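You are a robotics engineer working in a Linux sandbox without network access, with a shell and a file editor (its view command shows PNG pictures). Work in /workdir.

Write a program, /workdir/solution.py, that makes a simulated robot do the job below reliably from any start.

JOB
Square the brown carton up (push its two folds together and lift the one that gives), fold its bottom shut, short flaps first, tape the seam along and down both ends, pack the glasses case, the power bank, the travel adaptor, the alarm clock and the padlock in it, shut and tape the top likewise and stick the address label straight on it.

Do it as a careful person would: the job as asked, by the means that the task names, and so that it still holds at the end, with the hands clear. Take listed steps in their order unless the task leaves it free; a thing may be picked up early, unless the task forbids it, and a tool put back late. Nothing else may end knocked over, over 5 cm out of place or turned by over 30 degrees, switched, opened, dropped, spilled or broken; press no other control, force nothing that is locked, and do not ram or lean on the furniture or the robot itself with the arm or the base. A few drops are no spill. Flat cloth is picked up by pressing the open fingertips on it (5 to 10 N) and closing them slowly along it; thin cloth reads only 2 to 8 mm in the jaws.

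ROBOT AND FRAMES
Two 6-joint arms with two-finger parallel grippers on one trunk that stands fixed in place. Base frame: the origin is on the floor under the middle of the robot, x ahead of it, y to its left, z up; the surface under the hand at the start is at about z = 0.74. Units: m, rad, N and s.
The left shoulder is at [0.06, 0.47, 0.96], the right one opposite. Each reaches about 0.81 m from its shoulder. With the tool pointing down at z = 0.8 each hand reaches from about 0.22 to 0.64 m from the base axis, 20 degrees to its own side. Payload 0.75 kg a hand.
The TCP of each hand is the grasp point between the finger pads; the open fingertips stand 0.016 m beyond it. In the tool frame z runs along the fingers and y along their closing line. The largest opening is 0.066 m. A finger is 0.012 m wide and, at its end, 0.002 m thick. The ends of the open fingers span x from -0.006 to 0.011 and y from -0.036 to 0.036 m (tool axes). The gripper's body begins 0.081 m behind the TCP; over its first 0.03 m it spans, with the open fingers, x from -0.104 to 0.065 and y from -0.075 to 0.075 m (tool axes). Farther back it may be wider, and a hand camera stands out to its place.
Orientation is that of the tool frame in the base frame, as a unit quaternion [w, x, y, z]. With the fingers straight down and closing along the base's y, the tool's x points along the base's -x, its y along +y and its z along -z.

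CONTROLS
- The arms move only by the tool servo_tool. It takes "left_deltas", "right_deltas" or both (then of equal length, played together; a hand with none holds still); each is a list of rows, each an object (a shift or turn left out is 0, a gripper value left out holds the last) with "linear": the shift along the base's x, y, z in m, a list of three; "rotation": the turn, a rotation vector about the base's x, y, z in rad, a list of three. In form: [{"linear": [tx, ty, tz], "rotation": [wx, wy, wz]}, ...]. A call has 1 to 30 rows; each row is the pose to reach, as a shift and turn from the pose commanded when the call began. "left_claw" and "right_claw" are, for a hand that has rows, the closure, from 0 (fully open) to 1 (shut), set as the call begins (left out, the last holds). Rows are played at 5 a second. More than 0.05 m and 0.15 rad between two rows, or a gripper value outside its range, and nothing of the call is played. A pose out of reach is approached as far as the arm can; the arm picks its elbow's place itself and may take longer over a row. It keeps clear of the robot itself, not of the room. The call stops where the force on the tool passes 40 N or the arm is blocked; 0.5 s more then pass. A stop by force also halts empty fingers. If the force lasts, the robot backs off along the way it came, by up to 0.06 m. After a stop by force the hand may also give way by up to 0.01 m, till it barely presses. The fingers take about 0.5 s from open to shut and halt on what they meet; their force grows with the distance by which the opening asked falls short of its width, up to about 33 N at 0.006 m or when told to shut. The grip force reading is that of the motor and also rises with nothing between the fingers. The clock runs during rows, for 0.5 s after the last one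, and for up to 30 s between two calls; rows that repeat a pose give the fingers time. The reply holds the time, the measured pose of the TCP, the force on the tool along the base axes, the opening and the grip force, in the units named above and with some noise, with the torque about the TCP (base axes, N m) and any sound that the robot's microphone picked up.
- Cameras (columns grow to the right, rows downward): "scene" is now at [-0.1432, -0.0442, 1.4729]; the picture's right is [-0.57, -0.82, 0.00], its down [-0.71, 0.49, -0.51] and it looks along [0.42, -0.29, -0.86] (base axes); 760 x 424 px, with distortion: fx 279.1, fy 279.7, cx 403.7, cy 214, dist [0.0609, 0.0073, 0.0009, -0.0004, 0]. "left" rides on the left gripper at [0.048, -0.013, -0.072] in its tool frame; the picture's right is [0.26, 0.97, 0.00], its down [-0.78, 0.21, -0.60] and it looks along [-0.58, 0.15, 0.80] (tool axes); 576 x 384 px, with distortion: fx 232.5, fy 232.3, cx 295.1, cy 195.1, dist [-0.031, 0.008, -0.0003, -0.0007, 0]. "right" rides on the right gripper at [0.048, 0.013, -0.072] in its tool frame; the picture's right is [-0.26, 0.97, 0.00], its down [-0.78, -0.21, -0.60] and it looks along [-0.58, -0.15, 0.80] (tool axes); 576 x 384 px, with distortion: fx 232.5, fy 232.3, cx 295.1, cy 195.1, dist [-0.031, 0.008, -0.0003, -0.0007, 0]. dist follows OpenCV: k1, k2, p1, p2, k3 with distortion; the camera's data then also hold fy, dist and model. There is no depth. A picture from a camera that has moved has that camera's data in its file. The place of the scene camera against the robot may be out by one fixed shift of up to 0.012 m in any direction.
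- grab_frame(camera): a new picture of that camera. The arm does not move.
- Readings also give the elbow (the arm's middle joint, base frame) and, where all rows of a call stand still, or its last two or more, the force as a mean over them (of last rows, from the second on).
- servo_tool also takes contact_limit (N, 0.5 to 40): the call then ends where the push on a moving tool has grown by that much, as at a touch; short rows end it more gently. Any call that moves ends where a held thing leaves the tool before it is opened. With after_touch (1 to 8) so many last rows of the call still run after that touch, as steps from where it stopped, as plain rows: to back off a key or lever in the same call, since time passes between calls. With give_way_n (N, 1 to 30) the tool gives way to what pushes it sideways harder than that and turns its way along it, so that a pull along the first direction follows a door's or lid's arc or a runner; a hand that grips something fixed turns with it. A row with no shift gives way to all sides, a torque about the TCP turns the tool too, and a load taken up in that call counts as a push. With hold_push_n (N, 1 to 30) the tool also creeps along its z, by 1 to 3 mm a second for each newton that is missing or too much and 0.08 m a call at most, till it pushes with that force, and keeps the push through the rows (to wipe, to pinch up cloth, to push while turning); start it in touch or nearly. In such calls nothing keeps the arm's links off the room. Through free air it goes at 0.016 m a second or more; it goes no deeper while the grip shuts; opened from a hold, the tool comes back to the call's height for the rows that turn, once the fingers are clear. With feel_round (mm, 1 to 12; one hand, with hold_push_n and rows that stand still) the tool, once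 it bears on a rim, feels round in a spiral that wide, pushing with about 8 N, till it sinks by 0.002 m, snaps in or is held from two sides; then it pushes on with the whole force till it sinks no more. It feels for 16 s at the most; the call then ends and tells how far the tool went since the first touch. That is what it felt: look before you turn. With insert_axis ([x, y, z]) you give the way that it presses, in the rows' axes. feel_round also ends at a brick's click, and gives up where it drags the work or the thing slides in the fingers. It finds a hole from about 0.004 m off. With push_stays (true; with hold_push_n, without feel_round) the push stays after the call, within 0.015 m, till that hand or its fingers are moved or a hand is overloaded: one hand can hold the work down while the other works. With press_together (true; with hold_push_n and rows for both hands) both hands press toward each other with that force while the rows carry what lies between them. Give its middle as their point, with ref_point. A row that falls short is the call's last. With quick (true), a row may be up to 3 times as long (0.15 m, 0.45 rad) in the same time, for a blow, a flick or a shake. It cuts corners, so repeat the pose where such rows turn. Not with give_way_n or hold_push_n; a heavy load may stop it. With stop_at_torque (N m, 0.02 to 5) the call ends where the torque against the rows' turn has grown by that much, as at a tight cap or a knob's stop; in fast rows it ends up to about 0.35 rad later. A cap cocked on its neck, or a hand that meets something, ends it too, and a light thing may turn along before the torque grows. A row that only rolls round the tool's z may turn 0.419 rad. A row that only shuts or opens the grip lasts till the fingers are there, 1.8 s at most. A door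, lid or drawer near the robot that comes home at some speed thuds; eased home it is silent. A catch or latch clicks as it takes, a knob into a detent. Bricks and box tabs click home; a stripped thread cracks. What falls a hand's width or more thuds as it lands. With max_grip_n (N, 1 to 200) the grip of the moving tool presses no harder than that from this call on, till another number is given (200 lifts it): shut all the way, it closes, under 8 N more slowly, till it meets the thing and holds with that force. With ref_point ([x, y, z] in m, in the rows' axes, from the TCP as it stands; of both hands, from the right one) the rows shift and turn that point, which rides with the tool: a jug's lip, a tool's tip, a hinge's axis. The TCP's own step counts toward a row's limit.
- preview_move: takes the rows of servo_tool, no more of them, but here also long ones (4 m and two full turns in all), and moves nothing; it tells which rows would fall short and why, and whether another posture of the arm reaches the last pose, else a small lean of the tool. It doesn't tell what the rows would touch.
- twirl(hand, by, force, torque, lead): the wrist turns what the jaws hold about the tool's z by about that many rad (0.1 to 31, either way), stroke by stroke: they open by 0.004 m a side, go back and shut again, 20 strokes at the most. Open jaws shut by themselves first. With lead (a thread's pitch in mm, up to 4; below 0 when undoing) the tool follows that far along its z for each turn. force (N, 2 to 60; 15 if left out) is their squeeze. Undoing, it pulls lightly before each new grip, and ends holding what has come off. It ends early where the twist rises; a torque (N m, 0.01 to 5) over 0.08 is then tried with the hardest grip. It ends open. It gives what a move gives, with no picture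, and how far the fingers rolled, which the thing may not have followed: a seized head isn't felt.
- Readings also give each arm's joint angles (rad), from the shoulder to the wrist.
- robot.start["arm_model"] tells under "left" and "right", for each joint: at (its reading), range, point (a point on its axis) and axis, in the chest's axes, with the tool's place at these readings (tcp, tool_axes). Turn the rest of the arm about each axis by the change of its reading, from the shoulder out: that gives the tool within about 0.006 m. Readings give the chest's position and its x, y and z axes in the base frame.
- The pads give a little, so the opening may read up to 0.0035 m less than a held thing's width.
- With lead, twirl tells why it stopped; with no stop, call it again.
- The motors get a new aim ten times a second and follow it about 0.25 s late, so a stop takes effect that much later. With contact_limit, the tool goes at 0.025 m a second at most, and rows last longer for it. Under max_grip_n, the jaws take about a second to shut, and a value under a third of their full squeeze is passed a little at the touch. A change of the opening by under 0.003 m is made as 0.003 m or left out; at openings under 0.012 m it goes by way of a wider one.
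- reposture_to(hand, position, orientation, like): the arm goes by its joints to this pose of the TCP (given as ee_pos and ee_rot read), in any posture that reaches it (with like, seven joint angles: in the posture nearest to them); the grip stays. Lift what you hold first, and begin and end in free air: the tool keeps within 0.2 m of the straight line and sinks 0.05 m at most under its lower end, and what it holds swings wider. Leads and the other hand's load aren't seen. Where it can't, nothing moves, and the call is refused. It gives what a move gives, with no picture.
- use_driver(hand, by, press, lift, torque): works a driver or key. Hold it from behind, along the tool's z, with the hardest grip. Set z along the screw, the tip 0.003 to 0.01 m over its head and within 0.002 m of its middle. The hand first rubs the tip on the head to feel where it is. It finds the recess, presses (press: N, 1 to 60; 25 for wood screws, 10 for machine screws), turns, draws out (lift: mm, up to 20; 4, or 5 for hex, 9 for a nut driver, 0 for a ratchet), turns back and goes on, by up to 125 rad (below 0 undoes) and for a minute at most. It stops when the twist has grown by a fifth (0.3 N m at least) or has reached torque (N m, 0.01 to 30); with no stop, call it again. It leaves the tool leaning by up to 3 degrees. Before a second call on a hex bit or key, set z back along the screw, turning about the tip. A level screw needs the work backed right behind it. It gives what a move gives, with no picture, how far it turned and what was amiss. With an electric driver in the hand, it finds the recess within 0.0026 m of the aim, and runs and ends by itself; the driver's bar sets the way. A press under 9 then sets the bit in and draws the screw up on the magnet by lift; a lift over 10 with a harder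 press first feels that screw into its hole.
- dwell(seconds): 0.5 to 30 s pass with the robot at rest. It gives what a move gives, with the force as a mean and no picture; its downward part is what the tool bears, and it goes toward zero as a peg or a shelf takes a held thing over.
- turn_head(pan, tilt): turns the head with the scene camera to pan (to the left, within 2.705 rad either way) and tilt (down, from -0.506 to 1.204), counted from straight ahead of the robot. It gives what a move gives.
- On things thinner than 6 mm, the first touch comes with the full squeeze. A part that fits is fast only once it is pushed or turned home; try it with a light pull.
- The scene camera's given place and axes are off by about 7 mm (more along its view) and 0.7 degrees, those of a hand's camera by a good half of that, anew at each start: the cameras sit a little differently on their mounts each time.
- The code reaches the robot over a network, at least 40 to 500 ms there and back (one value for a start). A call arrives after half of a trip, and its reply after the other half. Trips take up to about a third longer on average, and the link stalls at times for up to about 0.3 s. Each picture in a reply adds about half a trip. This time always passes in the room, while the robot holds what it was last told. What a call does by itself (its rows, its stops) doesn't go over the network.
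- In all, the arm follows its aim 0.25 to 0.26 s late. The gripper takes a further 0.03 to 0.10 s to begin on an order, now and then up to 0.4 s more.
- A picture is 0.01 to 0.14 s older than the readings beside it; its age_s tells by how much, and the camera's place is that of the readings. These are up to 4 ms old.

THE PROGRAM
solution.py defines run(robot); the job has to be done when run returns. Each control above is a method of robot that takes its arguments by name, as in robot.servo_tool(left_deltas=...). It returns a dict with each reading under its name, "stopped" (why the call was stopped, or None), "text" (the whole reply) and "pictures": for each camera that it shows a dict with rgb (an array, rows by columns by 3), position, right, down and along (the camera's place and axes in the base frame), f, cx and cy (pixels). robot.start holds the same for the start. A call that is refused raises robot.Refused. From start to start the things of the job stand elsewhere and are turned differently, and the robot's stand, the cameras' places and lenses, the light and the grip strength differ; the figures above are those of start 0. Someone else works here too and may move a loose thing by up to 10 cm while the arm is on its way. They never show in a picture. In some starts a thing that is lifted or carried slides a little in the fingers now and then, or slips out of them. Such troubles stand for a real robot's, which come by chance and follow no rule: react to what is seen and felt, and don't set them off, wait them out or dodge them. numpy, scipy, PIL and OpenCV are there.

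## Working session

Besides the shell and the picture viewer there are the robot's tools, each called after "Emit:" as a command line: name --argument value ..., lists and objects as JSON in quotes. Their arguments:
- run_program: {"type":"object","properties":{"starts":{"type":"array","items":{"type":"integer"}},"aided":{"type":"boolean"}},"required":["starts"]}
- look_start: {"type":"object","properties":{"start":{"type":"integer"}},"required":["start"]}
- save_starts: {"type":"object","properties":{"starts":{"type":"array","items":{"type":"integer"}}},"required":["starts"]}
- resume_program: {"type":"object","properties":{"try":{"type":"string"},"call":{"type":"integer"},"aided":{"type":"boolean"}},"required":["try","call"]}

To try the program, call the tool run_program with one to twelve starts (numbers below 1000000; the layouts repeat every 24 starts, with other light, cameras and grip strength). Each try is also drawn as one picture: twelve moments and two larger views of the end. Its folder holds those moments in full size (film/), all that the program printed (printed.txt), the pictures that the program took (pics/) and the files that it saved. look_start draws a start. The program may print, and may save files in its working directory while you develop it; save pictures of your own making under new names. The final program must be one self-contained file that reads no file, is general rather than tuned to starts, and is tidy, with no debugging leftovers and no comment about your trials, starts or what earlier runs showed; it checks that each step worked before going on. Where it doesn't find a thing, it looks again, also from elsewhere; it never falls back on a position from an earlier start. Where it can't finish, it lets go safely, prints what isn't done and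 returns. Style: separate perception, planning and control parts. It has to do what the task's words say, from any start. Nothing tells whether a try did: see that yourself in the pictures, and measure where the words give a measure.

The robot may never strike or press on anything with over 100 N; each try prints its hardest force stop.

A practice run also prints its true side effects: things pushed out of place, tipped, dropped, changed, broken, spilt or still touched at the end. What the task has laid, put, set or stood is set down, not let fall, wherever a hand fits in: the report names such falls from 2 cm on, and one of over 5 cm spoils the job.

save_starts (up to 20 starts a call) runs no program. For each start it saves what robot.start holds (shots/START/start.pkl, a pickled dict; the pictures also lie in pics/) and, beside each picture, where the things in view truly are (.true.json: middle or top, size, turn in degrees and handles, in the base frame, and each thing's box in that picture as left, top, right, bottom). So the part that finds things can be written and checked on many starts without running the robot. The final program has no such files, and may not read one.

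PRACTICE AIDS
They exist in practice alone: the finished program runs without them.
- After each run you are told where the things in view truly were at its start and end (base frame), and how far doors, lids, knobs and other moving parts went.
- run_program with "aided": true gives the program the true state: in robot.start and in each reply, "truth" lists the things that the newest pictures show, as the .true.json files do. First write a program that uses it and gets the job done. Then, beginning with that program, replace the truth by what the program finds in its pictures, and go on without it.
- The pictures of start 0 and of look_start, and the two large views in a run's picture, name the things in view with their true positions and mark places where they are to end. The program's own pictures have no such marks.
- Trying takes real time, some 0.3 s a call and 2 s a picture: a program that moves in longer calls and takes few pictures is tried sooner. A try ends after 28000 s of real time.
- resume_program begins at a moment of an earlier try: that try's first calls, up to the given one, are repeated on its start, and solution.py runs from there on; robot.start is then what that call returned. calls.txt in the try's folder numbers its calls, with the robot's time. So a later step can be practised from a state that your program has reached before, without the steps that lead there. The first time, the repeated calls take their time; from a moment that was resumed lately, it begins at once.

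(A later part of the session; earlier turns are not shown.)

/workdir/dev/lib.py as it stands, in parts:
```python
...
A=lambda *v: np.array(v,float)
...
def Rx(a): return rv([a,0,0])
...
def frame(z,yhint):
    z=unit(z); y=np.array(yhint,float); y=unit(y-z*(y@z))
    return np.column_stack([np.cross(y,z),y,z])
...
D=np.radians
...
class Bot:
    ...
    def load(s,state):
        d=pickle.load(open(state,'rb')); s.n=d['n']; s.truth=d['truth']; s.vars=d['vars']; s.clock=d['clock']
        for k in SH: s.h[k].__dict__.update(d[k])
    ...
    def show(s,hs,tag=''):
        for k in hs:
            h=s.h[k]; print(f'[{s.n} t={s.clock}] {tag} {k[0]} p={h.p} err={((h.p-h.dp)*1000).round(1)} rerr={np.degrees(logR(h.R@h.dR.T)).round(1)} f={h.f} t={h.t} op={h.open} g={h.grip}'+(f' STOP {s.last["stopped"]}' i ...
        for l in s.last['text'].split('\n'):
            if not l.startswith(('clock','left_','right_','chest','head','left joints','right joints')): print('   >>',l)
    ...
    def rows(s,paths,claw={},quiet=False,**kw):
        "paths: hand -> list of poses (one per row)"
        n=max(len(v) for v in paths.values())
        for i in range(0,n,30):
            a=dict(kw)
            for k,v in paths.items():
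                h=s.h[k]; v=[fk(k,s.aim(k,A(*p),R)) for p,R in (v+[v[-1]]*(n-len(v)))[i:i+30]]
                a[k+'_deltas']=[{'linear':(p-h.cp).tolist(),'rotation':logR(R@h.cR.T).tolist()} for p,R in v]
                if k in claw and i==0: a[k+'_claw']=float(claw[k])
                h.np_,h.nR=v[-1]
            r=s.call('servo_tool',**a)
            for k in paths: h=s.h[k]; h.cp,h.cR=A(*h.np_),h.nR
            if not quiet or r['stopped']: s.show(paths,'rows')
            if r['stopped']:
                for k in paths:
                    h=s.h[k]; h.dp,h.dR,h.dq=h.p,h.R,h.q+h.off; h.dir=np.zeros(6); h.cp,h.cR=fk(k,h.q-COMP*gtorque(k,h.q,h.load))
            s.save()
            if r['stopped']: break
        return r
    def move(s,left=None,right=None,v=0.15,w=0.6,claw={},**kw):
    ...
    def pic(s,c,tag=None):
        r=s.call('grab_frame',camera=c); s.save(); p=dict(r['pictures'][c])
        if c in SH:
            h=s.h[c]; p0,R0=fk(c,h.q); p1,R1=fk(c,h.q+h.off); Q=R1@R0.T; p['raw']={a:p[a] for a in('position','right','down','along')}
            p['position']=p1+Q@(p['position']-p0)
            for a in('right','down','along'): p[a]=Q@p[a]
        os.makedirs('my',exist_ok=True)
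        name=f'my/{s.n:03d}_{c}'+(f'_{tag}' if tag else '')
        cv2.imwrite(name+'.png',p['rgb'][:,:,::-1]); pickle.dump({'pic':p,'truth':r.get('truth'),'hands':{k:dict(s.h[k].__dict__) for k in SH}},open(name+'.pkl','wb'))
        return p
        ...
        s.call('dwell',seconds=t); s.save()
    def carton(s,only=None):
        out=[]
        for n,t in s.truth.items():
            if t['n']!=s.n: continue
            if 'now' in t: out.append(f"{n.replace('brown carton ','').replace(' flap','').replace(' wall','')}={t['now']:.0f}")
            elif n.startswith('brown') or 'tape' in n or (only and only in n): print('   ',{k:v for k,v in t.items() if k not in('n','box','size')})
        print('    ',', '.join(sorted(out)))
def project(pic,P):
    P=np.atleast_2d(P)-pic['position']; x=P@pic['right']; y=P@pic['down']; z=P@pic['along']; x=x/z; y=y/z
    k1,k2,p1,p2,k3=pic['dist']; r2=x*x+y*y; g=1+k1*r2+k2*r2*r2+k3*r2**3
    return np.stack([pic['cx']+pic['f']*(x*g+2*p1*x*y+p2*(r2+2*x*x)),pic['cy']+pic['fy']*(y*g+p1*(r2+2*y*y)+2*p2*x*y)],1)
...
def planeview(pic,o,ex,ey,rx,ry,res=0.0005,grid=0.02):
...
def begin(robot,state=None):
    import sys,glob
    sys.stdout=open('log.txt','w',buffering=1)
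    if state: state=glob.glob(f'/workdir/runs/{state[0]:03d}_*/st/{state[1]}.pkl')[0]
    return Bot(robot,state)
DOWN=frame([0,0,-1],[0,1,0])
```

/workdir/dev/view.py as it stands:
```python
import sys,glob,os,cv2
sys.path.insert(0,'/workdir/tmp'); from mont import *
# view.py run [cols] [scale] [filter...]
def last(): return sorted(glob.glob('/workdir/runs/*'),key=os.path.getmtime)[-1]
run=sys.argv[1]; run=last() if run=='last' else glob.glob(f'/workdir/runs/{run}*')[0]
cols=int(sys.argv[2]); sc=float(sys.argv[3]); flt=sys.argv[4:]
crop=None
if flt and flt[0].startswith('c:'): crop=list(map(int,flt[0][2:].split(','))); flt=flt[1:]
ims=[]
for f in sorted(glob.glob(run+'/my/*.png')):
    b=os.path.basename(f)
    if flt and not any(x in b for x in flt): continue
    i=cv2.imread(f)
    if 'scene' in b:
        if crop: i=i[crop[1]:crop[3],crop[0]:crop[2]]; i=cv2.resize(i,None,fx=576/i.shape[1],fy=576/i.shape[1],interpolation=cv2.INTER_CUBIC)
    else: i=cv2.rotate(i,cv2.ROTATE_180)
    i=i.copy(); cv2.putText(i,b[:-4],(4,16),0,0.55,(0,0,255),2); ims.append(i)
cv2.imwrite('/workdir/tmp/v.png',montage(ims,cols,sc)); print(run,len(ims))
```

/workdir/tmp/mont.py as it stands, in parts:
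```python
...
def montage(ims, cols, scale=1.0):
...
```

```bash
cd /workdir; dev/log | grep -v inside; python3 dev/view.py last 4 0.8 c:230,50,610,303
```

```text
/workdir/runs/007_start14/
[2 t=2.8] rows l p=[0.3734 0.1893 1.0137] err=[ 0.4 -0.4 0.1] rerr=[ 0. -0.2 -0.1] f=[ 0.7 -0.5 -5.5] t=[-0.2 -0.29 0.03] op=0.0 g=15.6
[3 t=4.7] jump l p=[ 0.4576 -0.0085 0.8377] err=[-0.9 -0.3 2.2] rerr=[-0.2 0. -0.1] f=[-12.1 14.8 1.3] t=[ 0.3 0.12 -0.07] op=0.0 g=15.1
[4 t=7.0] jump r p=[ 0.4658 -0.4496 0.8472] err=[ 0.8 -0.1 0.9] rerr=[-0.2 0.1 0. ] f=[1.3 0.1 3.7] t=[-0.02 0.27 0.11] op=0.066 g=0.0
[7 t=10.2] rows l p=[ 0.4583 -0.0085 0.7632] err=[-0.2 -0.3 2.8] rerr=[-0.3 0.1 -0.1] f=[-1.7 1.4 4.3] t=[ 0.3 0.19 -0.03] op=0.0 g=16.0
[7 t=10.2] rows r p=[ 0.4652 -0.4504 0.7709] err=[ 0.2 -0.9 1.6] rerr=[-0.1 -0.1 0.1] f=[1.7 0.1 4.2] t=[0.03 0.29 0.12] op=0.066 g=0.0
 {'name': 'brown carton', 'centre': [0.497, -0.145, 0.742], 'yaw': -90.0, 'tilt': 0, 'foot_top_z': [0.74, 0.743]}
 {'name': 'red tape gun', 'centre': [0.511, -0.57, 0.769], 'yaw': 5.0, 'tilt': 0, 'foot_top_z': [0.74, 0.798], 'handles': [[0.419, -0.596, 0.769]]}
 back bottom=0, back=178, front bottom=0, left bottom=0, left top=0, left=2, right bottom=-0, right top=-0
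[10 t=12.8] rows r p=[ 0.4651 -0.432 0.7684] err=[ 0.1 -2.6 -0.9] rerr=[-0.1 -0. 0. ] f=[ 7.8 -2.1 -3. ] t=[0.02 0.22 0.17] op=0.066 g=0.0
 {'name': 'brown carton', 'centre': [0.498, -0.142, 0.742], 'yaw': -90.0, 'tilt': 0, 'foot_top_z': [0.74, 0.743]}
 {'name': 'red tape gun', 'centre': [0.511, -0.57, 0.769], 'yaw': 5.0, 'tilt': 0, 'foot_top_z': [0.74, 0.798], 'handles': [[0.419, -0.596, 0.769]]}
 back bottom=0, back top=0, back=178, front bottom=0, left bottom=0, left=2, right bottom=-0, right top=-0
[12 t=14.5] rows r p=[ 0.4641 -0.4301 0.7819] err=[-0.9 -1.3 -0.6] rerr=[ 0.3 0.3 -0.2] f=[ 4.9 -1.3 -6.5] t=[-0.05 -0.26 -0.11] op=0.066 g=0.0
 {'name': 'brown carton', 'centre': [0.498, -0.139, 0.742], 'yaw': -90.0, 'tilt': 0, 'foot_top_z': [0.74, 0.744]}
 {'name': 'red tape gun', 'centre': [0.511, -0.57, 0.769], 'yaw': 5.0, 'tilt': 0, 'foot_top_z': [0.74, 0.798], 'handles': [[0.419, -0.596, 0.769]]}
 back bottom=0, back top=0, back=178, front bottom=-0, left bottom=0, left=2, right bottom=-0, right top=-0
[14 t=16.2] rows r p=[ 0.4637 -0.4283 0.7949] err=[-1.3 -1.6 -0.6] rerr=[-0.2 0.2 -0.2] f=[ 5.7 -1.4 -7.2] t=[-0.05 -0.23 -0.15] op=0.066 g=0.1
 {'name': 'brown carton', 'centre': [0.498, -0.139, 0.742], 'yaw': -90.0, 'tilt': 0, 'foot_top_z': [0.74, 0.744]}
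 {'name': 'red tape gun', 'centre': [0.511, -0.57, 0.769], 'yaw': 5.0, 'tilt': 0, 'foot_top_z': [0.74, 0.798], 'handles': [[0.419, -0.596, 0.769]]}
 back bottom=0, back top=0, back=178, front bottom=-0, left bottom=0, left=2, right bottom=-0, right top=-0
[16 t=18.1] rows r p=[ 0.4653 -0.4183 0.8188] err=[ 0.3 0. -1.8] rerr=[-0. 0.3 -0. ] f=[ 1.2 0.2 -6.9] t=[-0.03 -0.27 -0.09] op=0.066 g=0.0
 {'name': 'brown carton', 'centre': [0.498, -0.139, 0.742], 'yaw': -90.0, 'tilt': 0, 'foot_top_z': [0.74, 0.743]}
 {'name': 'red tape gun', 'centre': [0.511, -0.57, 0.769], 'yaw': 5.0, 'tilt': 0, 'foot_top_z': [0.74, 0.798], 'handles': [[0.419, -0.596, 0.769]]}
 back bottom=0, back top=0, back=178, front bottom=0, left bottom=0, left=2, right bottom=-0, right top=-0
[18 t=20.6] rows r p=[ 0.4653 -0.3867 0.8726] err=[ 0.3 -0.5 -0.6] rerr=[-0. 0.3 0.3] f=[ 1.5 -0.7 -6.5] t=[ 0.07 -0.23 -0.07] op=0.066 g=0.1
 {'name': 'brown carton', 'centre': [0.498, -0.139, 0.742], 'yaw': -90.0, 'tilt': 0, 'foot_top_z': [0.74, 0.744]}
 back bottom=0, back top=0, back=178, front bottom=0, left bottom=0, left top=0, left=2, right bottom=-0, right top=-0
[20 t=23.1] rows r p=[ 0.4652 -0.337 0.9151] err=[0.2 0. 0.6] rerr=[-0.1 -0.2 -0.2] f=[ 1.2 0.2 -6.6] t=[ 0.09 -0.26 -0.11] op=0.066 g=0.0
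 {'name': 'brown carton', 'centre': [0.498, -0.139, 0.742], 'yaw': -90.0, 'tilt': 0, 'foot_top_z': [0.74, 0.744]}
 back bottom=0, back top=0, back=178, front bottom=0, front top=-0, left bottom=0, left top=0, left=2, right bottom=-0
[22 t=25.6] rows r p=[ 0.4649 -0.2775 0.9363] err=[-0.1 -0.9 -0.3] rerr=[-0.1 -0.3 -0. ] f=[-9.9 -2.7 -1.4] t=[ 0.17 -0.24 -0.09] op=0.066 g=0.0
 {'name': 'brown carton', 'centre': [0.498, -0.139, 0.742], 'yaw': -90.0, 'tilt': 0, 'foot_top_z': [0.74, 0.744]}
 back bottom=0, back top=0, back=178, front bottom=0, front top=-0, left bottom=0, left top=0, left=2, right bottom=-0
[24 t=27.5] rows r p=[ 0.4649 -0.2451 0.9402] err=[-0.1 -0.6 0.9] rerr=[-0. -0.1 0.3] f=[-7.8 -4.6 -0.3] t=[0. 0.12 0.03] op=0.066 g=0.1
 {'name': 'brown carton', 'centre': [0.498, -0.139, 0.742], 'yaw': -90.0, 'tilt': 0, 'foot_top_z': [0.74, 0.744]}
 back bottom=0, back top=0, back=178, front bottom=0, front top=-0, left bottom=0, left top=0, left=2, right bottom=-0
/workdir/runs/007_start14 12
```

View /workdir/tmp/v.png

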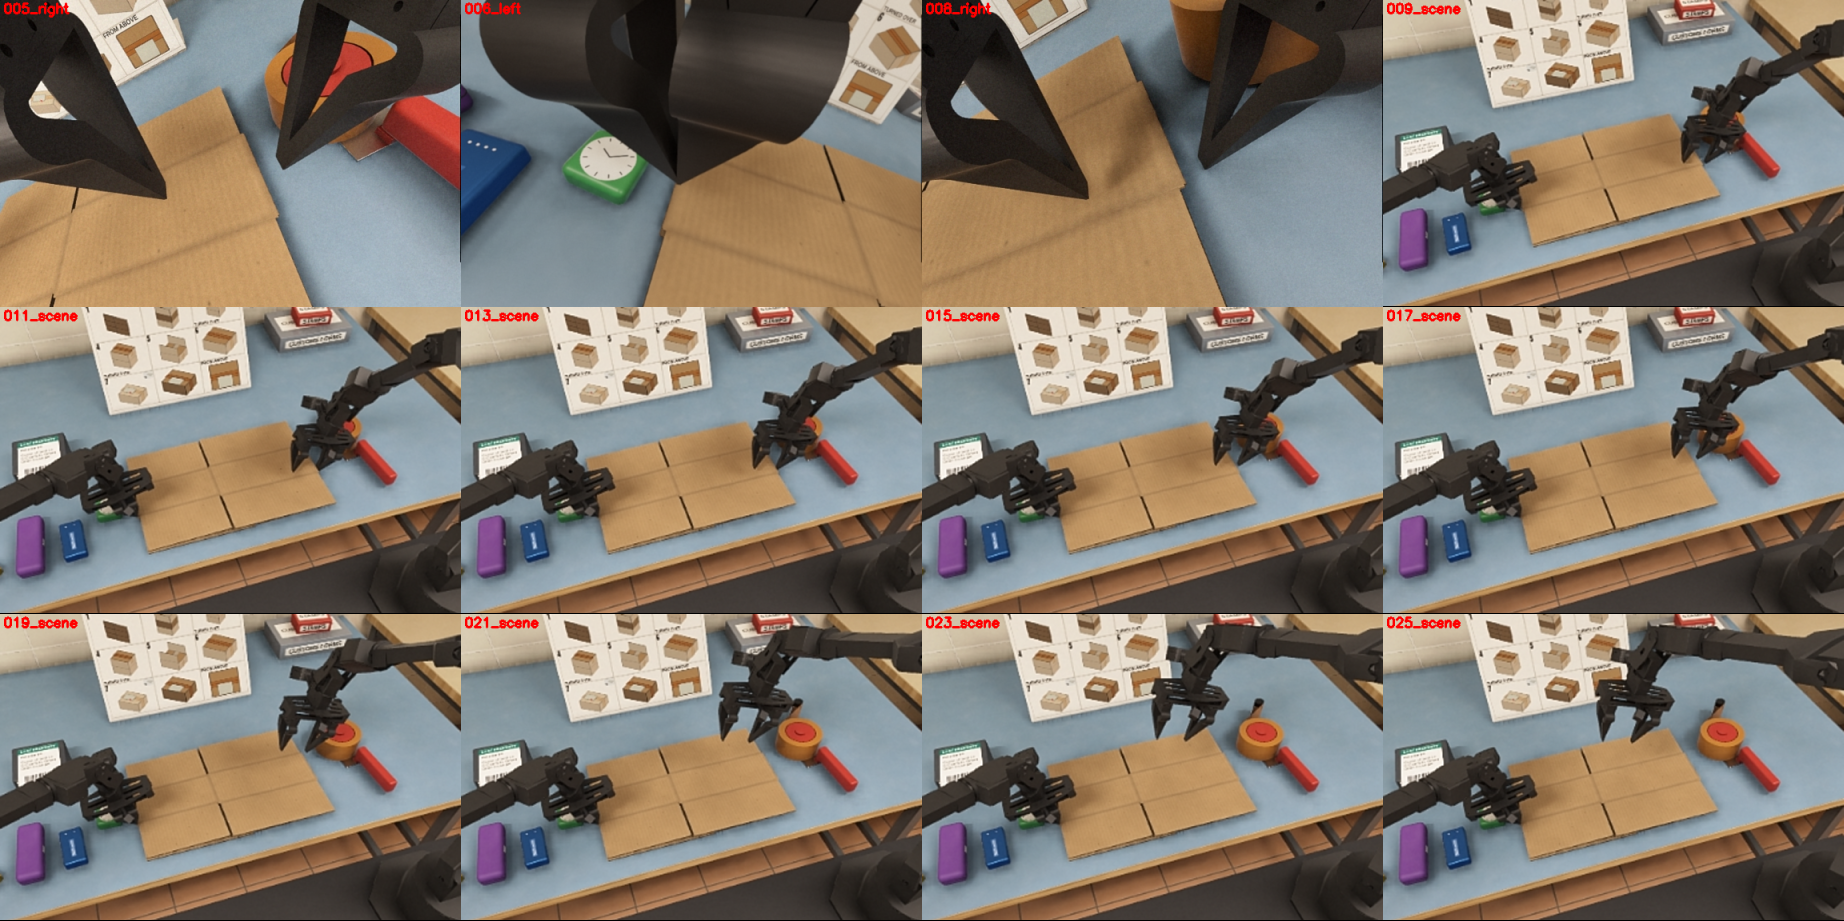

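```bash
cd /workdir; python3 - <<'E'
s=open('dev/lib.py').read()
i=s.index('    def carton('); j=s.index('def project(')
s=s[:i]+'''    def carton(s,*only):
        out=[]; o2=[]
        for n,t in s.truth.items():
            if t['n']!=s.n: continue
            if 'now' in t: out.append(f"{n.replace('brown carton ','').replace(' flap','').replace(' wall','').replace(' bottom','B').replace(' top','T')}={t['now']:.0f}")
            elif n=='brown carton' or any(o in n for o in only) or ('tape' in n and 'gun' not in n): o2.append(f"{n.split()[-1]} {t.get('centre',t.get('top'))} yaw {t.get('yaw')} tilt {t.get('tilt')}")
        print('    T',' '.join(sorted(out)),'|','; '.join(o2))
    def see(s,c='scene',*only):
        s.pic(c); s.carton(*only)
'''+s[j:]
s=s.replace("p={h.p} err","p={h.p.round(3)} err").replace(" t={h.t} op"," op")
open('dev/lib.py','w').write(s)
E
cat > solution.py <<'E'
import sys; sys.path.insert(0,'/workdir/dev')
from lib import *
def run(robot):
    b=begin(robot,(7,11))
    RL=frame([0.1,-0.25,-1],[0,1,0]); RR=Rx(D(20))@DOWN
    tipL=A(0,0,0.016); tipR=A(0,-0.033,0.016)
    hinge=A(0.465,-0.264,0.743)
    b.move(left=(A(0.46,-0.012,0.741)-RL@tipL,RL),right=(A(0.465,-0.44,0.742)-RR@tipR,RR),v=0.03); b.see()
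    for a in (5,10,20,40,60,80,90):
        b.move(right=(hinge+0.178*A(0,-np.cos(D(a)),np.sin(D(a)))+A(0,0,-0.003*min(a/5,5))-RR@tipR,RR),v=0.06); b.see()
E
```

```text
(no output)
```

Emit:
resume_program --try "007_start14" --call 11 --aided true

```text
start 14: the program ran to its end; ended at 30 s after 16 calls; force stops 0; side effects: post carton left is still touched; post carton right bottom is still touched; picture: runs/008_start14/film.png
truly, at the start (base frame, m): brown carton middle [0.497, -0.145, 0.742], turned -90.0 degrees; glasses case middle [0.437, 0.213, 0.757], turned -2.0 degrees; brown carton inside top [0.455, -0.145, 0.841], turned -90.0 degrees; power bank middle [0.427, 0.128, 0.751], turned 3.0 degrees; travel adaptor middle [0.559, 0.03, 0.759], turned -88.0 degrees; alarm clock middle [0.487, 0.043, 0.752], turned -95.0 degrees; padlock middle [0.41, 0.307, 0.749], turned -45.0 degrees; address label middle [0.63, 0.168, 0.815], turned -90.0 degrees; brown carton left bottom flap middle [0.403, -0.117, 0.749], turned to 0.0 degrees (shut 90.0, open 0.0); brown carton front bottom flap middle [0.399, -0.145, 0.742], turned to 0.0 degrees (shut 90.0, open 0.0); label feeder middle [0.648, 0.168, 0.777], turned -90.0 degrees; brown carton left wall middle [0.497, -0.117, 0.749], turned to 2.0 degrees (shut 90.0, open 0.0); brown carton back bottom flap middle [0.399, -0.34, 0.752], turned to 0.0 degrees (shut 90.0, open 0.0); brown carton right bottom flap middle [0.403, -0.368, 0.745], turned to -0.0 degrees (shut 90.0, open 0.0)
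truly, at the end (base frame, m): brown carton middle [0.524, -0.103, 0.806], turned -87.0 degrees; glasses case middle [0.437, 0.213, 0.757], turned -2.0 degrees; brown carton inside top [0.479, -0.053, 0.891], turned -87.0 degrees; power bank middle [0.427, 0.128, 0.751], turned 3.0 degrees; travel adaptor middle [0.559, 0.033, 0.759], turned -88.0 degrees; alarm clock middle [0.488, 0.045, 0.752], turned -95.0 degrees; padlock middle [0.41, 0.307, 0.749], turned -45.0 degrees; address label middle [0.63, 0.168, 0.815], turned -90.0 degrees; brown carton right bottom flap middle [0.438, -0.295, 0.925], turned to 0.2 degrees (shut 90.0, open 0.0); brown carton back wall middle [0.531, -0.264, 0.917], turned to 178.0 degrees (shut 90.0, open 0.0); brown carton back bottom flap middle [0.433, -0.268, 0.917], turned to 0.0 degrees (shut 90.0, open 0.0); brown carton left wall middle [0.523, -0.075, 0.798], turned to 2.0 degrees (shut 90.0, open 0.0); brown carton left bottom flap middle [0.429, -0.08, 0.798], turned to 0.0 degrees (shut 90.0, open 0.0); brown carton front bottom flap middle [0.426, -0.107, 0.806], turned to -0.0 degrees (shut 90.0, open 0.0); brown carton back top flap middle [0.628, -0.259, 0.917], turned to 0.0 degrees (shut 90.0, open 0.0); brown carton left top flap middle [0.616, -0.071, 0.798], turned to 0.0 degrees (shut 90.0, open 0.0)
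truly, parts that move: brown carton left bottom flap turns from 90 (shut) to 0 (open) degrees: 0 at the start, 0 to 0 on the way, 0 at the end; brown carton front bottom flap turns from 90 (shut) to 0 (open) degrees: 0 at the start, 0 to 0 on the way, -0 at the end; brown carton left wall turns from 90 (shut) to 0 (open) degrees: 2 at the start, 2 to 2 on the way, 2 at the end; brown carton back bottom flap turns from 90 (shut) to 0 (open) degrees: 0 at the start, 0 to 0 on the way, 0 at the end; brown carton right bottom flap turns from 90 (shut) to 0 (open) degrees: -0 at the start, -0 to 0.2 on the way, 0.2 at the end; brown carton left top flap turns from 90 (shut) to 0 (open) degrees: 0 at the start, 0 to 0 on the way, 0 at the end; brown carton front top flap turns from 90 (shut) to 0 (open) degrees: 0 at the start, 0 to 0 on the way, 0 at the end; brown carton back wall turns from 90 (shut) to 0 (open) degrees: 178 at the start, 178 to 178 on the way, 178 at the end
```

```bash
cd /workdir; dev/log; python3 dev/view.py last 4 0.8 c:230,50,610,303
```

```text
/workdir/runs/008_start14/
[12 t=14.7] rows l p=[ 0.459 -0.009 0.762] err=[ 0.2 -0.4 5.5] rerr=[-0.4 0. 0.1] f=[-9.9 12.7 8.1] op=0.0 g=15.6
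[12 t=14.7] rows r p=[ 0.466 -0.427 0.768] err=[ 0.6 -12.4 -0.6] rerr=[-0.3 -0. -1.4] f=[ 5.5 -6.3 1.6] op=0.066 g=0.1
 T back=178 backB=0 backT=0 frontB=0 left=2 leftB=0 rightB=-0 | carton [0.498, -0.138, 0.742] yaw -90.0 tilt 0
[14 t=16.4] rows r p=[ 0.464 -0.426 0.78 ] err=[ -0.9 -10.6 -2.2] rerr=[-0.2 0.4 -0.7] f=[ 5. -3.8 -8.3] op=0.066 g=0.1
 T back=178 backB=0 backT=0 frontB=0 left=2 leftB=0 rightB=-0 | carton [0.498, -0.138, 0.745] yaw -91.0 tilt 2
[16 t=18.1] rows r p=[ 0.464 -0.426 0.791] err=[ -0.9 -11.8 -2.9] rerr=[-0.5 0.3 -0.9] f=[ 0.5 -4.2 -8.1] op=0.066 g=0.0
 T back=178 backB=0 backT=0 frontB=0 left=2 leftB=0 rightB=-0 | carton [0.499, -0.138, 0.748] yaw -91.0 tilt 3
[18 t=20.0] rows r p=[ 0.467 -0.423 0.817] err=[ 1.9 -16.9 -1.2] rerr=[-0.7 -0.1 -1.4] f=[ 0.6 -5.8 -7.8] op=0.066 g=0.0
 T back=178 backB=0 backT=0 frontB=0 left=2 leftB=0 rightB=-0 | carton [0.5, -0.137, 0.756] yaw -90.0 tilt 6
[20 t=22.3] rows r p=[ 0.471 -0.409 0.869] err=[ 6.2 -34.1 0.3] rerr=[-1.3 -0.8 -2.7] f=[ 0.5 -12.6 -2.8] op=0.066 g=0.4
 T back=178 backB=0 backT=0 frontB=0 left=2 leftB=0 leftT=0 rightB=-0 | carton [0.504, -0.131, 0.771] yaw -91.0 tilt 13
[22 t=24.8] rows r p=[ 0.477 -0.364 0.914] err=[ 11.8 -36.5 5. ] rerr=[-1.3 -1.3 -3.1] f=[ 1.8 -15. 5.2] op=0.066 g=0.2
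 T back=178 backB=0 backT=0 frontB=-0 left=2 leftB=0 leftT=0 rightB=-0 | carton [0.516, -0.112, 0.795] yaw -91.0 tilt 25
[24 t=27.3] rows r p=[ 0.486 -0.32 0.936] err=[ 20.6 -51. 6. ] rerr=[-1.6 -1.8 -3.8] f=[ -6.5 -21.5 8.4] op=0.066 g=0.3
 T back=178 backB=0 backT=0 frontB=-0 left=2 leftB=0 leftT=0 rightB=0 | carton [0.52, -0.106, 0.806] yaw -89.0 tilt 31
[26 t=29.3] rows r p=[ 0.496 -0.316 0.939] err=[ 30.9 -77.7 7.1] rerr=[-2.1 -2.4 -4.5] f=[8.1 2.3 0.6] op=0.066 g=0.1 STOP stopped in row 3 (right hand): the arm was blocked (hand on something outside); the commanded pose is now the measured one
 >> stops so far: 1
 >> stopped in row 3 (right hand): the arm was blocked (hand on something outside); the commanded pose is now the measured one
 T back=178 backB=0 backT=0 frontB=-0 left=2 leftB=0 leftT=0 rightB=0 | carton [0.524, -0.103, 0.806] yaw -87.0 tilt 31
/workdir/runs/008_start14 8
```

View /workdir/tmp/v.png

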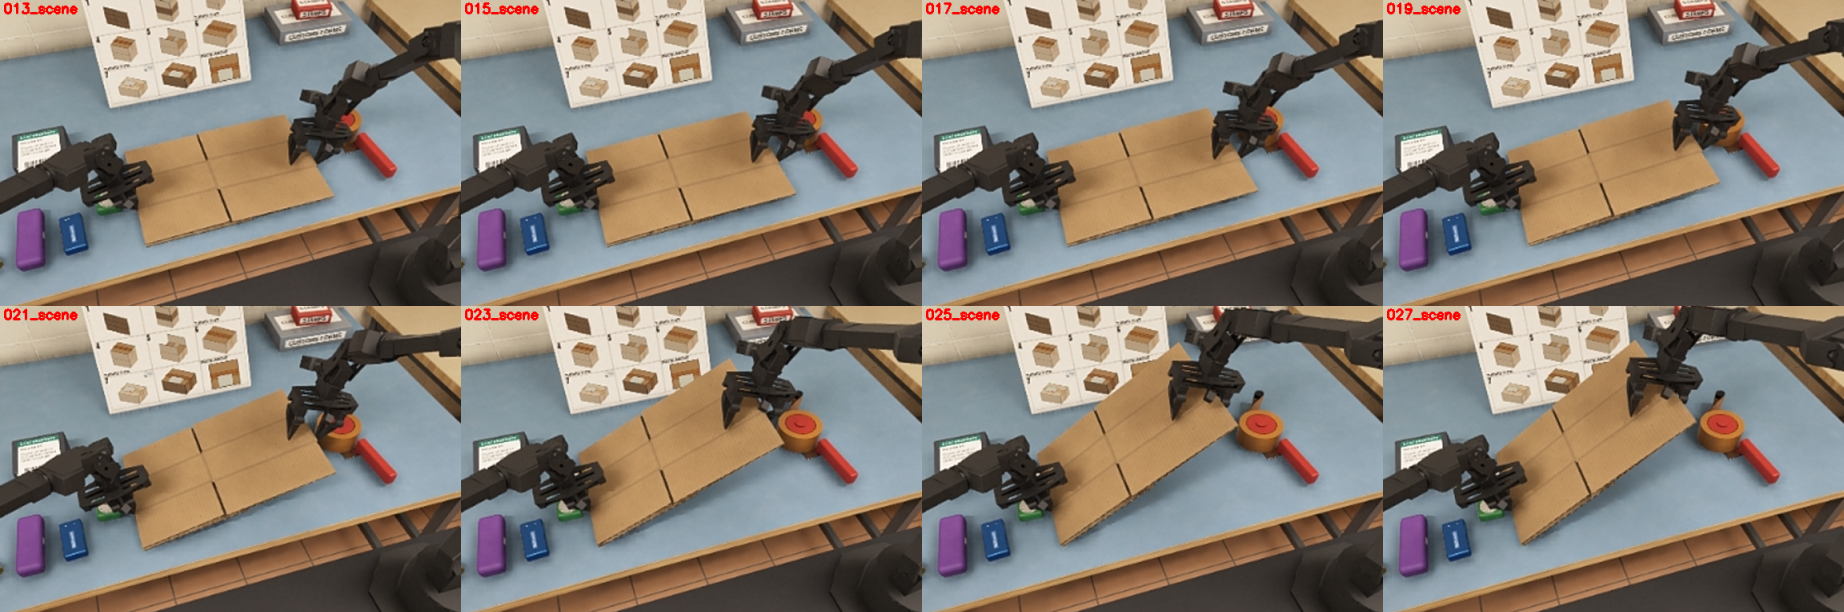

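```bash
cd /workdir
sed -i 's/h.cp,h.cR=fk(k,h.q-COMP\*gtorque(k,h.q,h.load))/h.cp,h.cR=h.rp,h.rR/; s/={t\[.now.\]:.0f}/={t['"'now'"']:g}/' dev/lib.py
cat > solution.py <<'E'
import sys; sys.path.insert(0,'/workdir/dev')
from lib import *
def run(robot):
    b=begin(robot,(7,11))
    RL=frame([0.1,-0.25,-1],[0,1,0]); RR=Rx(D(20))@DOWN
    tipL=A(0,0,0.016); tipR=A(0,-0.033,0.016)
    for i,d in enumerate((0.02,0.04,0.055,0.07,0.085,0.10)):
        r=b.move(left=(A(0.46,-0.012-d*0.3,0.738)-RL@tipL,RL),right=(A(0.465-d*0.1,-0.455+d,0.742)-RR@tipR,RR),v=0.03); b.see()
        if r['stopped']: break
E
```

```text
(no output)
```

Emit:
resume_program --try "007_start14" --call 11 --aided true

```text
start 14: the program ran to its end; ended at 23 s after 10 calls; force stops 0; side effects: post carton is still touched; post carton left is still touched; picture: runs/009_start14/film.png
truly, at the start (base frame, m): brown carton middle [0.497, -0.145, 0.742], turned -90.0 degrees; glasses case middle [0.437, 0.213, 0.757], turned -2.0 degrees; brown carton inside top [0.455, -0.145, 0.841], turned -90.0 degrees; power bank middle [0.427, 0.128, 0.751], turned 3.0 degrees; travel adaptor middle [0.559, 0.03, 0.759], turned -88.0 degrees; alarm clock middle [0.487, 0.043, 0.752], turned -95.0 degrees; padlock middle [0.41, 0.307, 0.749], turned -45.0 degrees; address label middle [0.63, 0.168, 0.815], turned -90.0 degrees; brown carton left bottom flap middle [0.403, -0.117, 0.749], turned to 0.0 degrees (shut 90.0, open 0.0); brown carton front bottom flap middle [0.399, -0.145, 0.742], turned to 0.0 degrees (shut 90.0, open 0.0); label feeder middle [0.648, 0.168, 0.777], turned -90.0 degrees; brown carton left wall middle [0.497, -0.117, 0.749], turned to 2.0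 degrees (shut 90.0, open 0.0); brown carton back bottom flap middle [0.399, -0.34, 0.752], turned to 0.0 degrees (shut 90.0, open 0.0); brown carton right bottom flap middle [0.403, -0.368, 0.745], turned to -0.0 degrees (shut 90.0, open 0.0)
truly, at the end (base frame, m): brown carton middle [0.531, -0.123, 0.742], turned -96.0 degrees; glasses case middle [0.437, 0.213, 0.757], turned -2.0 degrees; brown carton inside top [0.489, -0.119, 0.841], turned -96.0 degrees; power bank middle [0.427, 0.128, 0.751], turned 3.0 degrees; travel adaptor middle [0.559, 0.03, 0.759], turned -88.0 degrees; alarm clock middle [0.489, 0.051, 0.752], turned -90.0 degrees; padlock middle [0.41, 0.307, 0.749], turned -45.0 degrees; address label middle [0.63, 0.168, 0.815], turned -90.0 degrees; brown carton right bottom flap middle [0.414, -0.334, 0.745], turned to -0.0 degrees (shut 90.0, open 0.0); brown carton back wall middle [0.51, -0.317, 0.752], turned to 178.0 degrees (shut 90.0, open 0.0); brown carton left wall middle [0.534, -0.096, 0.749], turned to 2.0 degrees (shut 90.0, open 0.0); brown carton left bottom flap middle [0.441, -0.086, 0.749], turned to 0.0 degrees (shut 90.0, open 0.0); brown carton back bottom flap middle [0.413, -0.306, 0.752], turned to 0.0 degrees (shut 90.0, open 0.0); brown carton front bottom flap middle [0.434, -0.113, 0.742], turned to 0.0 degrees (shut 90.0, open 0.0); brown carton back top flap middle [0.607, -0.328, 0.752], turned to 0.0 degrees (shut 90.0, open 0.0); brown carton left top flap middle [0.627, -0.106, 0.749], turned to 0.0 degrees (shut 90.0, open 0.0)
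truly, parts that move: brown carton left bottom flap turns from 90 (shut) to 0 (open) degrees: 0 at the start, 0 to 0 on the way, 0 at the end; brown carton front bottom flap turns from 90 (shut) to 0 (open) degrees: 0 at the start, 0 to 0 on the way, 0 at the end; brown carton left wall turns from 90 (shut) to 0 (open) degrees: 2 at the start, 2 to 2.1 on the way, 2 at the end; brown carton back bottom flap turns from 90 (shut) to 0 (open) degrees: 0 at the start, 0 to 0 on the way, 0 at the end; brown carton right bottom flap turns from 90 (shut) to 0 (open) degrees: -0 at the start, -0 to -0 on the way, -0 at the end; brown carton back wall turns from 90 (shut) to 0 (open) degrees: 178 at the start, 178 to 178 on the way, 178 at the end; brown carton back top flap turns from 90 (shut) to 0 (open) degrees: 0 at the start, 0 to 0 on the way, 0 at the end; brown carton left top flap turns from 90 (shut) to 0 (open) degrees: 0 at the start, 0 to 0 on the way, 0 at the end
```

```bash
cd /workdir; dev/log
```

```text
/workdir/runs/009_start14/
[12 t=14.9] rows l p=[ 0.466 -0.007 0.758] err=[7.2 6.8 5. ] rerr=[ 0.1 -0.3 0.6] f=[-16.3 21.3 6.6] op=0.0 g=16.3
[12 t=14.9] rows r p=[ 0.465 -0.428 0.768] err=[ 2.5 -18.4 -0.7] rerr=[-0.6 -0.4 -1.8] f=[ 9.7 -8.3 -5.5] op=0.066 g=0.1
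 T back=178 backB=0 backT=0 frontB=0 left=2 leftB=0 rightB=-0 | carton [0.501, -0.139, 0.742] yaw -91.0 tilt 0
[14 t=17.0] rows l p=[ 0.477 -0.003 0.758] err=[18.6 17.3 4.7] rerr=[ 0.6 -0.5 1.3] f=[-15.7 24. 9.7] op=0.0 g=15.3
[14 t=17.0] rows r p=[ 0.466 -0.423 0.767] err=[ 5.5 -33.6 -1.1] rerr=[-1.1 -0.4 -3.2] f=[ 9.4 -13.9 -7.1] op=0.066 g=0.3
 T back=178 backB=0 backT=0 frontB=0 left=2 leftB=0 rightB=-0 | carton [0.509, -0.136, 0.742] yaw -92.0 tilt 0
[16 t=18.9] rows l p=[0.486 0.001 0.758] err=[27.2 26. 4.8] rerr=[ 0.9 -0.7 2. ] f=[-16.9 27.6 10.7] op=0.0 g=15.6
[16 t=18.9] rows r p=[ 0.467 -0.419 0.767] err=[ 7.8 -44.7 -1.2] rerr=[-1.3 -0.6 -4.4] f=[ 10.2 -16.9 -6.9] op=0.066 g=0.3
 T back=178 backB=0 backT=0 frontB=0 left=2 leftB=0 rightB=-0 | carton [0.516, -0.133, 0.742] yaw -93.0 tilt 0
[18 t=20.9] rows l p=[0.497 0.008 0.758] err=[39. 37.2 4.8] rerr=[ 1.3 -0.8 3. ] f=[-17.4 30.9 12.3] op=0.0 g=14.9
[18 t=20.9] rows r p=[ 0.467 -0.412 0.767] err=[ 9.4 -52.1 -1.4] rerr=[-1.6 -0.4 -5.2] f=[ 8. -21.9 -6.6] op=0.066 g=0.2
 T back=178 backB=0 backT=0 frontB=0 left=2.1 leftB=0 rightB=-0 | carton [0.524, -0.127, 0.742] yaw -95.0 tilt 0
[20 t=22.9] rows l p=[0.508 0.012 0.759] err=[49.2 46. 5.3] rerr=[ 1.6 -1. 3.9] f=[ 17.8 -15.7 2.4] op=0.0 g=15.2 STOP stopped in row 3 (right hand): the arm was blocked (hand on something outside); the commanded pose is now the measured one
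[20 t=22.9] rows r p=[ 0.468 -0.408 0.767] err=[ 11.4 -63.8 -1.1] rerr=[-1.7 -0.4 -5.9] f=[-0.9 -0.2 0.4] op=0.066 g=0.0 STOP stopped in row 3 (right hand): the arm was blocked (hand on something outside); the commanded pose is now the measured one
 >> stops so far: 1
 >> stopped in row 3 (right hand): the arm was blocked (hand on something outside); the commanded pose is now the measured one
 T back=178 backB=0 backT=0 frontB=0 left=2 leftB=0 leftT=0 rightB=-0 | carton [0.531, -0.123, 0.742] yaw -96.0 tilt 0
```

```bash
cd /workdir; cat > solution.py <<'E'
import sys; sys.path.insert(0,'/workdir/dev')
from lib import *
def run(robot):
    b=begin(robot,(7,11))
    RL=frame([0.1,-0.25,-1],[0,1,0]); RR=Rx(D(20))@DOWN
    tipL=A(0,0,0.016); tipR=A(0,-0.033,0.016)
    b.move(left=(A(0.48,-0.014,0.738)-RL@tipL,RL),right=(A(0.48,-0.445,0.742)-RR@tipR,RR),v=0.03); b.see()
    L,R=b.h['left'],b.h['right']
    for f in (20,30,30):
        r=b.rows({'left':[(L.dp,L.dR)]*20,'right':[(R.dp,R.dR)]*20},hold_push_n=f,press_together=True); b.see()
E
```

```text
(no output)
```

Emit:
resume_program --try "007_start14" --call 11 --aided true

```text
start 14: the program ran to its end; ended at 20 s after 8 calls; force stops 0; side effects: post carton is still touched; post carton right is still touched; post carton left is still touched; picture: runs/010_start14/film.png
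truly, at the start (base frame, m): brown carton middle [0.497, -0.145, 0.742], turned -90.0 degrees; glasses case middle [0.437, 0.213, 0.757], turned -2.0 degrees; brown carton inside top [0.455, -0.145, 0.841], turned -90.0 degrees; power bank middle [0.427, 0.128, 0.751], turned 3.0 degrees; travel adaptor middle [0.559, 0.03, 0.759], turned -88.0 degrees; alarm clock middle [0.487, 0.043, 0.752], turned -95.0 degrees; padlock middle [0.41, 0.307, 0.749], turned -45.0 degrees; address label middle [0.63, 0.168, 0.815], turned -90.0 degrees; brown carton left bottom flap middle [0.403, -0.117, 0.749], turned to 0.0 degrees (shut 90.0, open 0.0); brown carton front bottom flap middle [0.399, -0.145, 0.742], turned to 0.0 degrees (shut 90.0, open 0.0); label feeder middle [0.648, 0.168, 0.777], turned -90.0 degrees; brown carton left wall middle [0.497, -0.117, 0.749], turned to 2.0 degrees (shut 90.0, open 0.0); brown carton back bottom flap middle [0.399, -0.34, 0.752], turned to 0.0 degrees (shut 90.0, open 0.0); brown carton right bottom flap middle [0.403, -0.368, 0.745], turned to -0.0 degrees (shut 90.0, open 0.0)
truly, at the end (base frame, m): brown carton middle [0.52, -0.14, 0.742], turned -91.0 degrees; glasses case middle [0.437, 0.213, 0.757], turned -2.0 degrees; brown carton inside top [0.478, -0.139, 0.841], turned -91.0 degrees; power bank middle [0.427, 0.128, 0.751], turned 3.0 degrees; travel adaptor middle [0.559, 0.03, 0.759], turned -88.0 degrees; alarm clock middle [0.487, 0.043, 0.752], turned -95.0 degrees; padlock middle [0.41, 0.307, 0.749], turned -45.0 degrees; address label middle [0.63, 0.168, 0.815], turned -90.0 degrees; brown carton right bottom flap middle [0.422, -0.36, 0.745], turned to -0.0 degrees (shut 90.0, open 0.0); brown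 carton back wall middle [0.516, -0.334, 0.752], turned to 178.0 degrees (shut 90.0, open 0.0); brown carton left wall middle [0.521, -0.112, 0.749], turned to 2.0 degrees (shut 90.0, open 0.0); brown carton back bottom flap middle [0.419, -0.332, 0.752], turned to 0.0 degrees (shut 90.0, open 0.0); brown carton left bottom flap middle [0.427, -0.11, 0.749], turned to 0.0 degrees (shut 90.0, open 0.0); red tape gun middle [0.511, -0.57, 0.769], turned 5.0 degrees; brown carton front bottom flap middle [0.423, -0.138, 0.742], turned to 0.0 degrees (shut 90.0, open 0.0); brown carton left top flap middle [0.614, -0.114, 0.749], turned to 0.0 degrees (shut 90.0, open 0.0)
truly, parts that move: brown carton left bottom flap turns from 90 (shut) to 0 (open) degrees: 0 at the start, 0 to 0 on the way, 0 at the end; brown carton front bottom flap turns from 90 (shut) to 0 (open) degrees: 0 at the start, 0 to 0 on the way, 0 at the end; brown carton left wall turns from 90 (shut) to 0 (open) degrees: 2 at the start, 2 to 2 on the way, 2 at the end; brown carton back bottom flap turns from 90 (shut) to 0 (open) degrees: 0 at the start, 0 to 0 on the way, 0 at the end; brown carton right bottom flap turns from 90 (shut) to 0 (open) degrees: -0 at the start, -0 to -0 on the way, -0 at the end; brown carton back wall turns from 90 (shut) to 0 (open) degrees: 178 at the start, 178 to 178 on the way, 178 at the end; brown carton back top flap turns from 90 (shut) to 0 (open) degrees: 0 at the start, 0 to 0 on the way, 0 at the end; brown carton left top flap turns from 90 (shut) to 0 (open) degrees: 0 at the start, 0 to 0 on the way, 0 at the end
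```

```bash
cd /workdir; dev/log
```

```text
/workdir/runs/010_start14/
[12 t=14.9] rows l p=[ 0.482 -0.008 0.758] err=[3.6 2.6 4.8] rerr=[-0.2 -0.3 0.4] f=[-17.2 19.6 5.4] op=0.0 g=16.4
[12 t=14.9] rows r p=[ 0.481 -0.429 0.768] err=[ 0.8 -9. 0. ] rerr=[-0.4 -0.1 -0.7] f=[-8.8 -3.7 2.5] op=0.066 g=0.1
 T back=178 backB=0 frontB=0 left=2 leftB=0 leftT=0 rightB=-0 | carton [0.509, -0.139, 0.742] yaw -90.0 tilt 0
[14 t=16.8] rows l p=[ 0.495 -0.009 0.758] err=[16.5 1.6 4.6] rerr=[ 0.6 -0.5 1.2] f=[-16.7 23.2 7.5] op=0.0 g=15.6
[14 t=16.8] rows r p=[ 0.483 -0.429 0.768] err=[ 2.8 -9.8 -0.5] rerr=[-0.7 0.2 -2.4] f=[ -7.5 -10.1 4.5] op=0.066 g=0.1
 >> left hand out of reach, approached as far as the arm can: row 3 (row 3: joint 2 at its end (1 is at the shoulder); short by 0.0 m and 0.0 rad)
 T back=178 backB=0 frontB=0 left=2 leftB=0 leftT=0 rightB=-0 | carton [0.519, -0.141, 0.742] yaw -91.0 tilt 0
[16 t=18.4] rows l p=[ 0.496 -0.008 0.758] err=[17.6 2.5 4.7] rerr=[ 0.6 -0.7 1.4] f=[-16.4 23.8 7.3] op=0.0 g=15.5
[16 t=18.4] rows r p=[ 0.484 -0.429 0.768] err=[ 4.3 -9.1 -0.6] rerr=[-0.9 -0. -2.7] f=[ -6.3 -11.9 4.3] op=0.066 g=0.7
 >> left hand out of reach, approached as far as the arm can: row 1 (row 1: joint 2 at its end (1 is at the shoulder); short by 0.0 m and 0.0 rad)
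 T back=178 backB=0 frontB=0 left=2 leftB=0 leftT=0 rightB=-0 | carton [0.52, -0.14, 0.742] yaw -91.0 tilt 0
[18 t=19.9] rows l p=[ 0.497 -0.007 0.758] err=[18.4 3. 4.7] rerr=[ 0.6 -0.7 1.6] f=[3.2 3.2 6.8] op=0.0 g=15.4
[18 t=19.9] rows r p=[ 0.485 -0.428 0.767] err=[ 4.8 -8.4 -0.8] rerr=[-1.1 0.1 -3.1] f=[ -6.1 -13.5 4.1] op=0.066 g=0.2
 >> left hand out of reach, approached as far as the arm can: row 1 (row 1: joint 2 at its end (1 is at the shoulder); short by 0.0 m and 0.0 rad)
 T back=178 backB=0 frontB=0 left=2 leftB=0 leftT=0 rightB=-0 | carton [0.52, -0.14, 0.742] yaw -91.0 tilt 0
```

```bash
cd /workdir
python3 - <<'E'
import sys,glob; sys.path[:0]=['dev','tmp']
from lib import *; from mont import *
ims=[]
for s in (0,7,8):
    p=pickle.load(open(f'shots/{s}/start.pkl','rb'))['pictures']['scene']
    ims.append(planeview(p,A(0,0,0.833),A(0,-1,0),A(-1,0,0),(-0.7,0.8),(-0.4,0.2),res=0.0026,grid=0.1))
for s in (0,1,3,4,6,7,8,11,12,18,22,23):
    p=pickle.load(open(f'shots/{s}/start.pkl','rb'))['pictures']['scene']
    ims.append(planeview(p,A(0,0,0.74),A(0,-1,0),A(-1,0,0),(-0.5,1.0),(-0.85,-0.15),res=0.0026,grid=0.1)); cv2.putText(ims[-1],str(s),(20,40),0,0.9,(0,0,255),2)
cv2.imwrite('tmp/v.png',montage(ims,3))
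E
```

```text
(no output)
```

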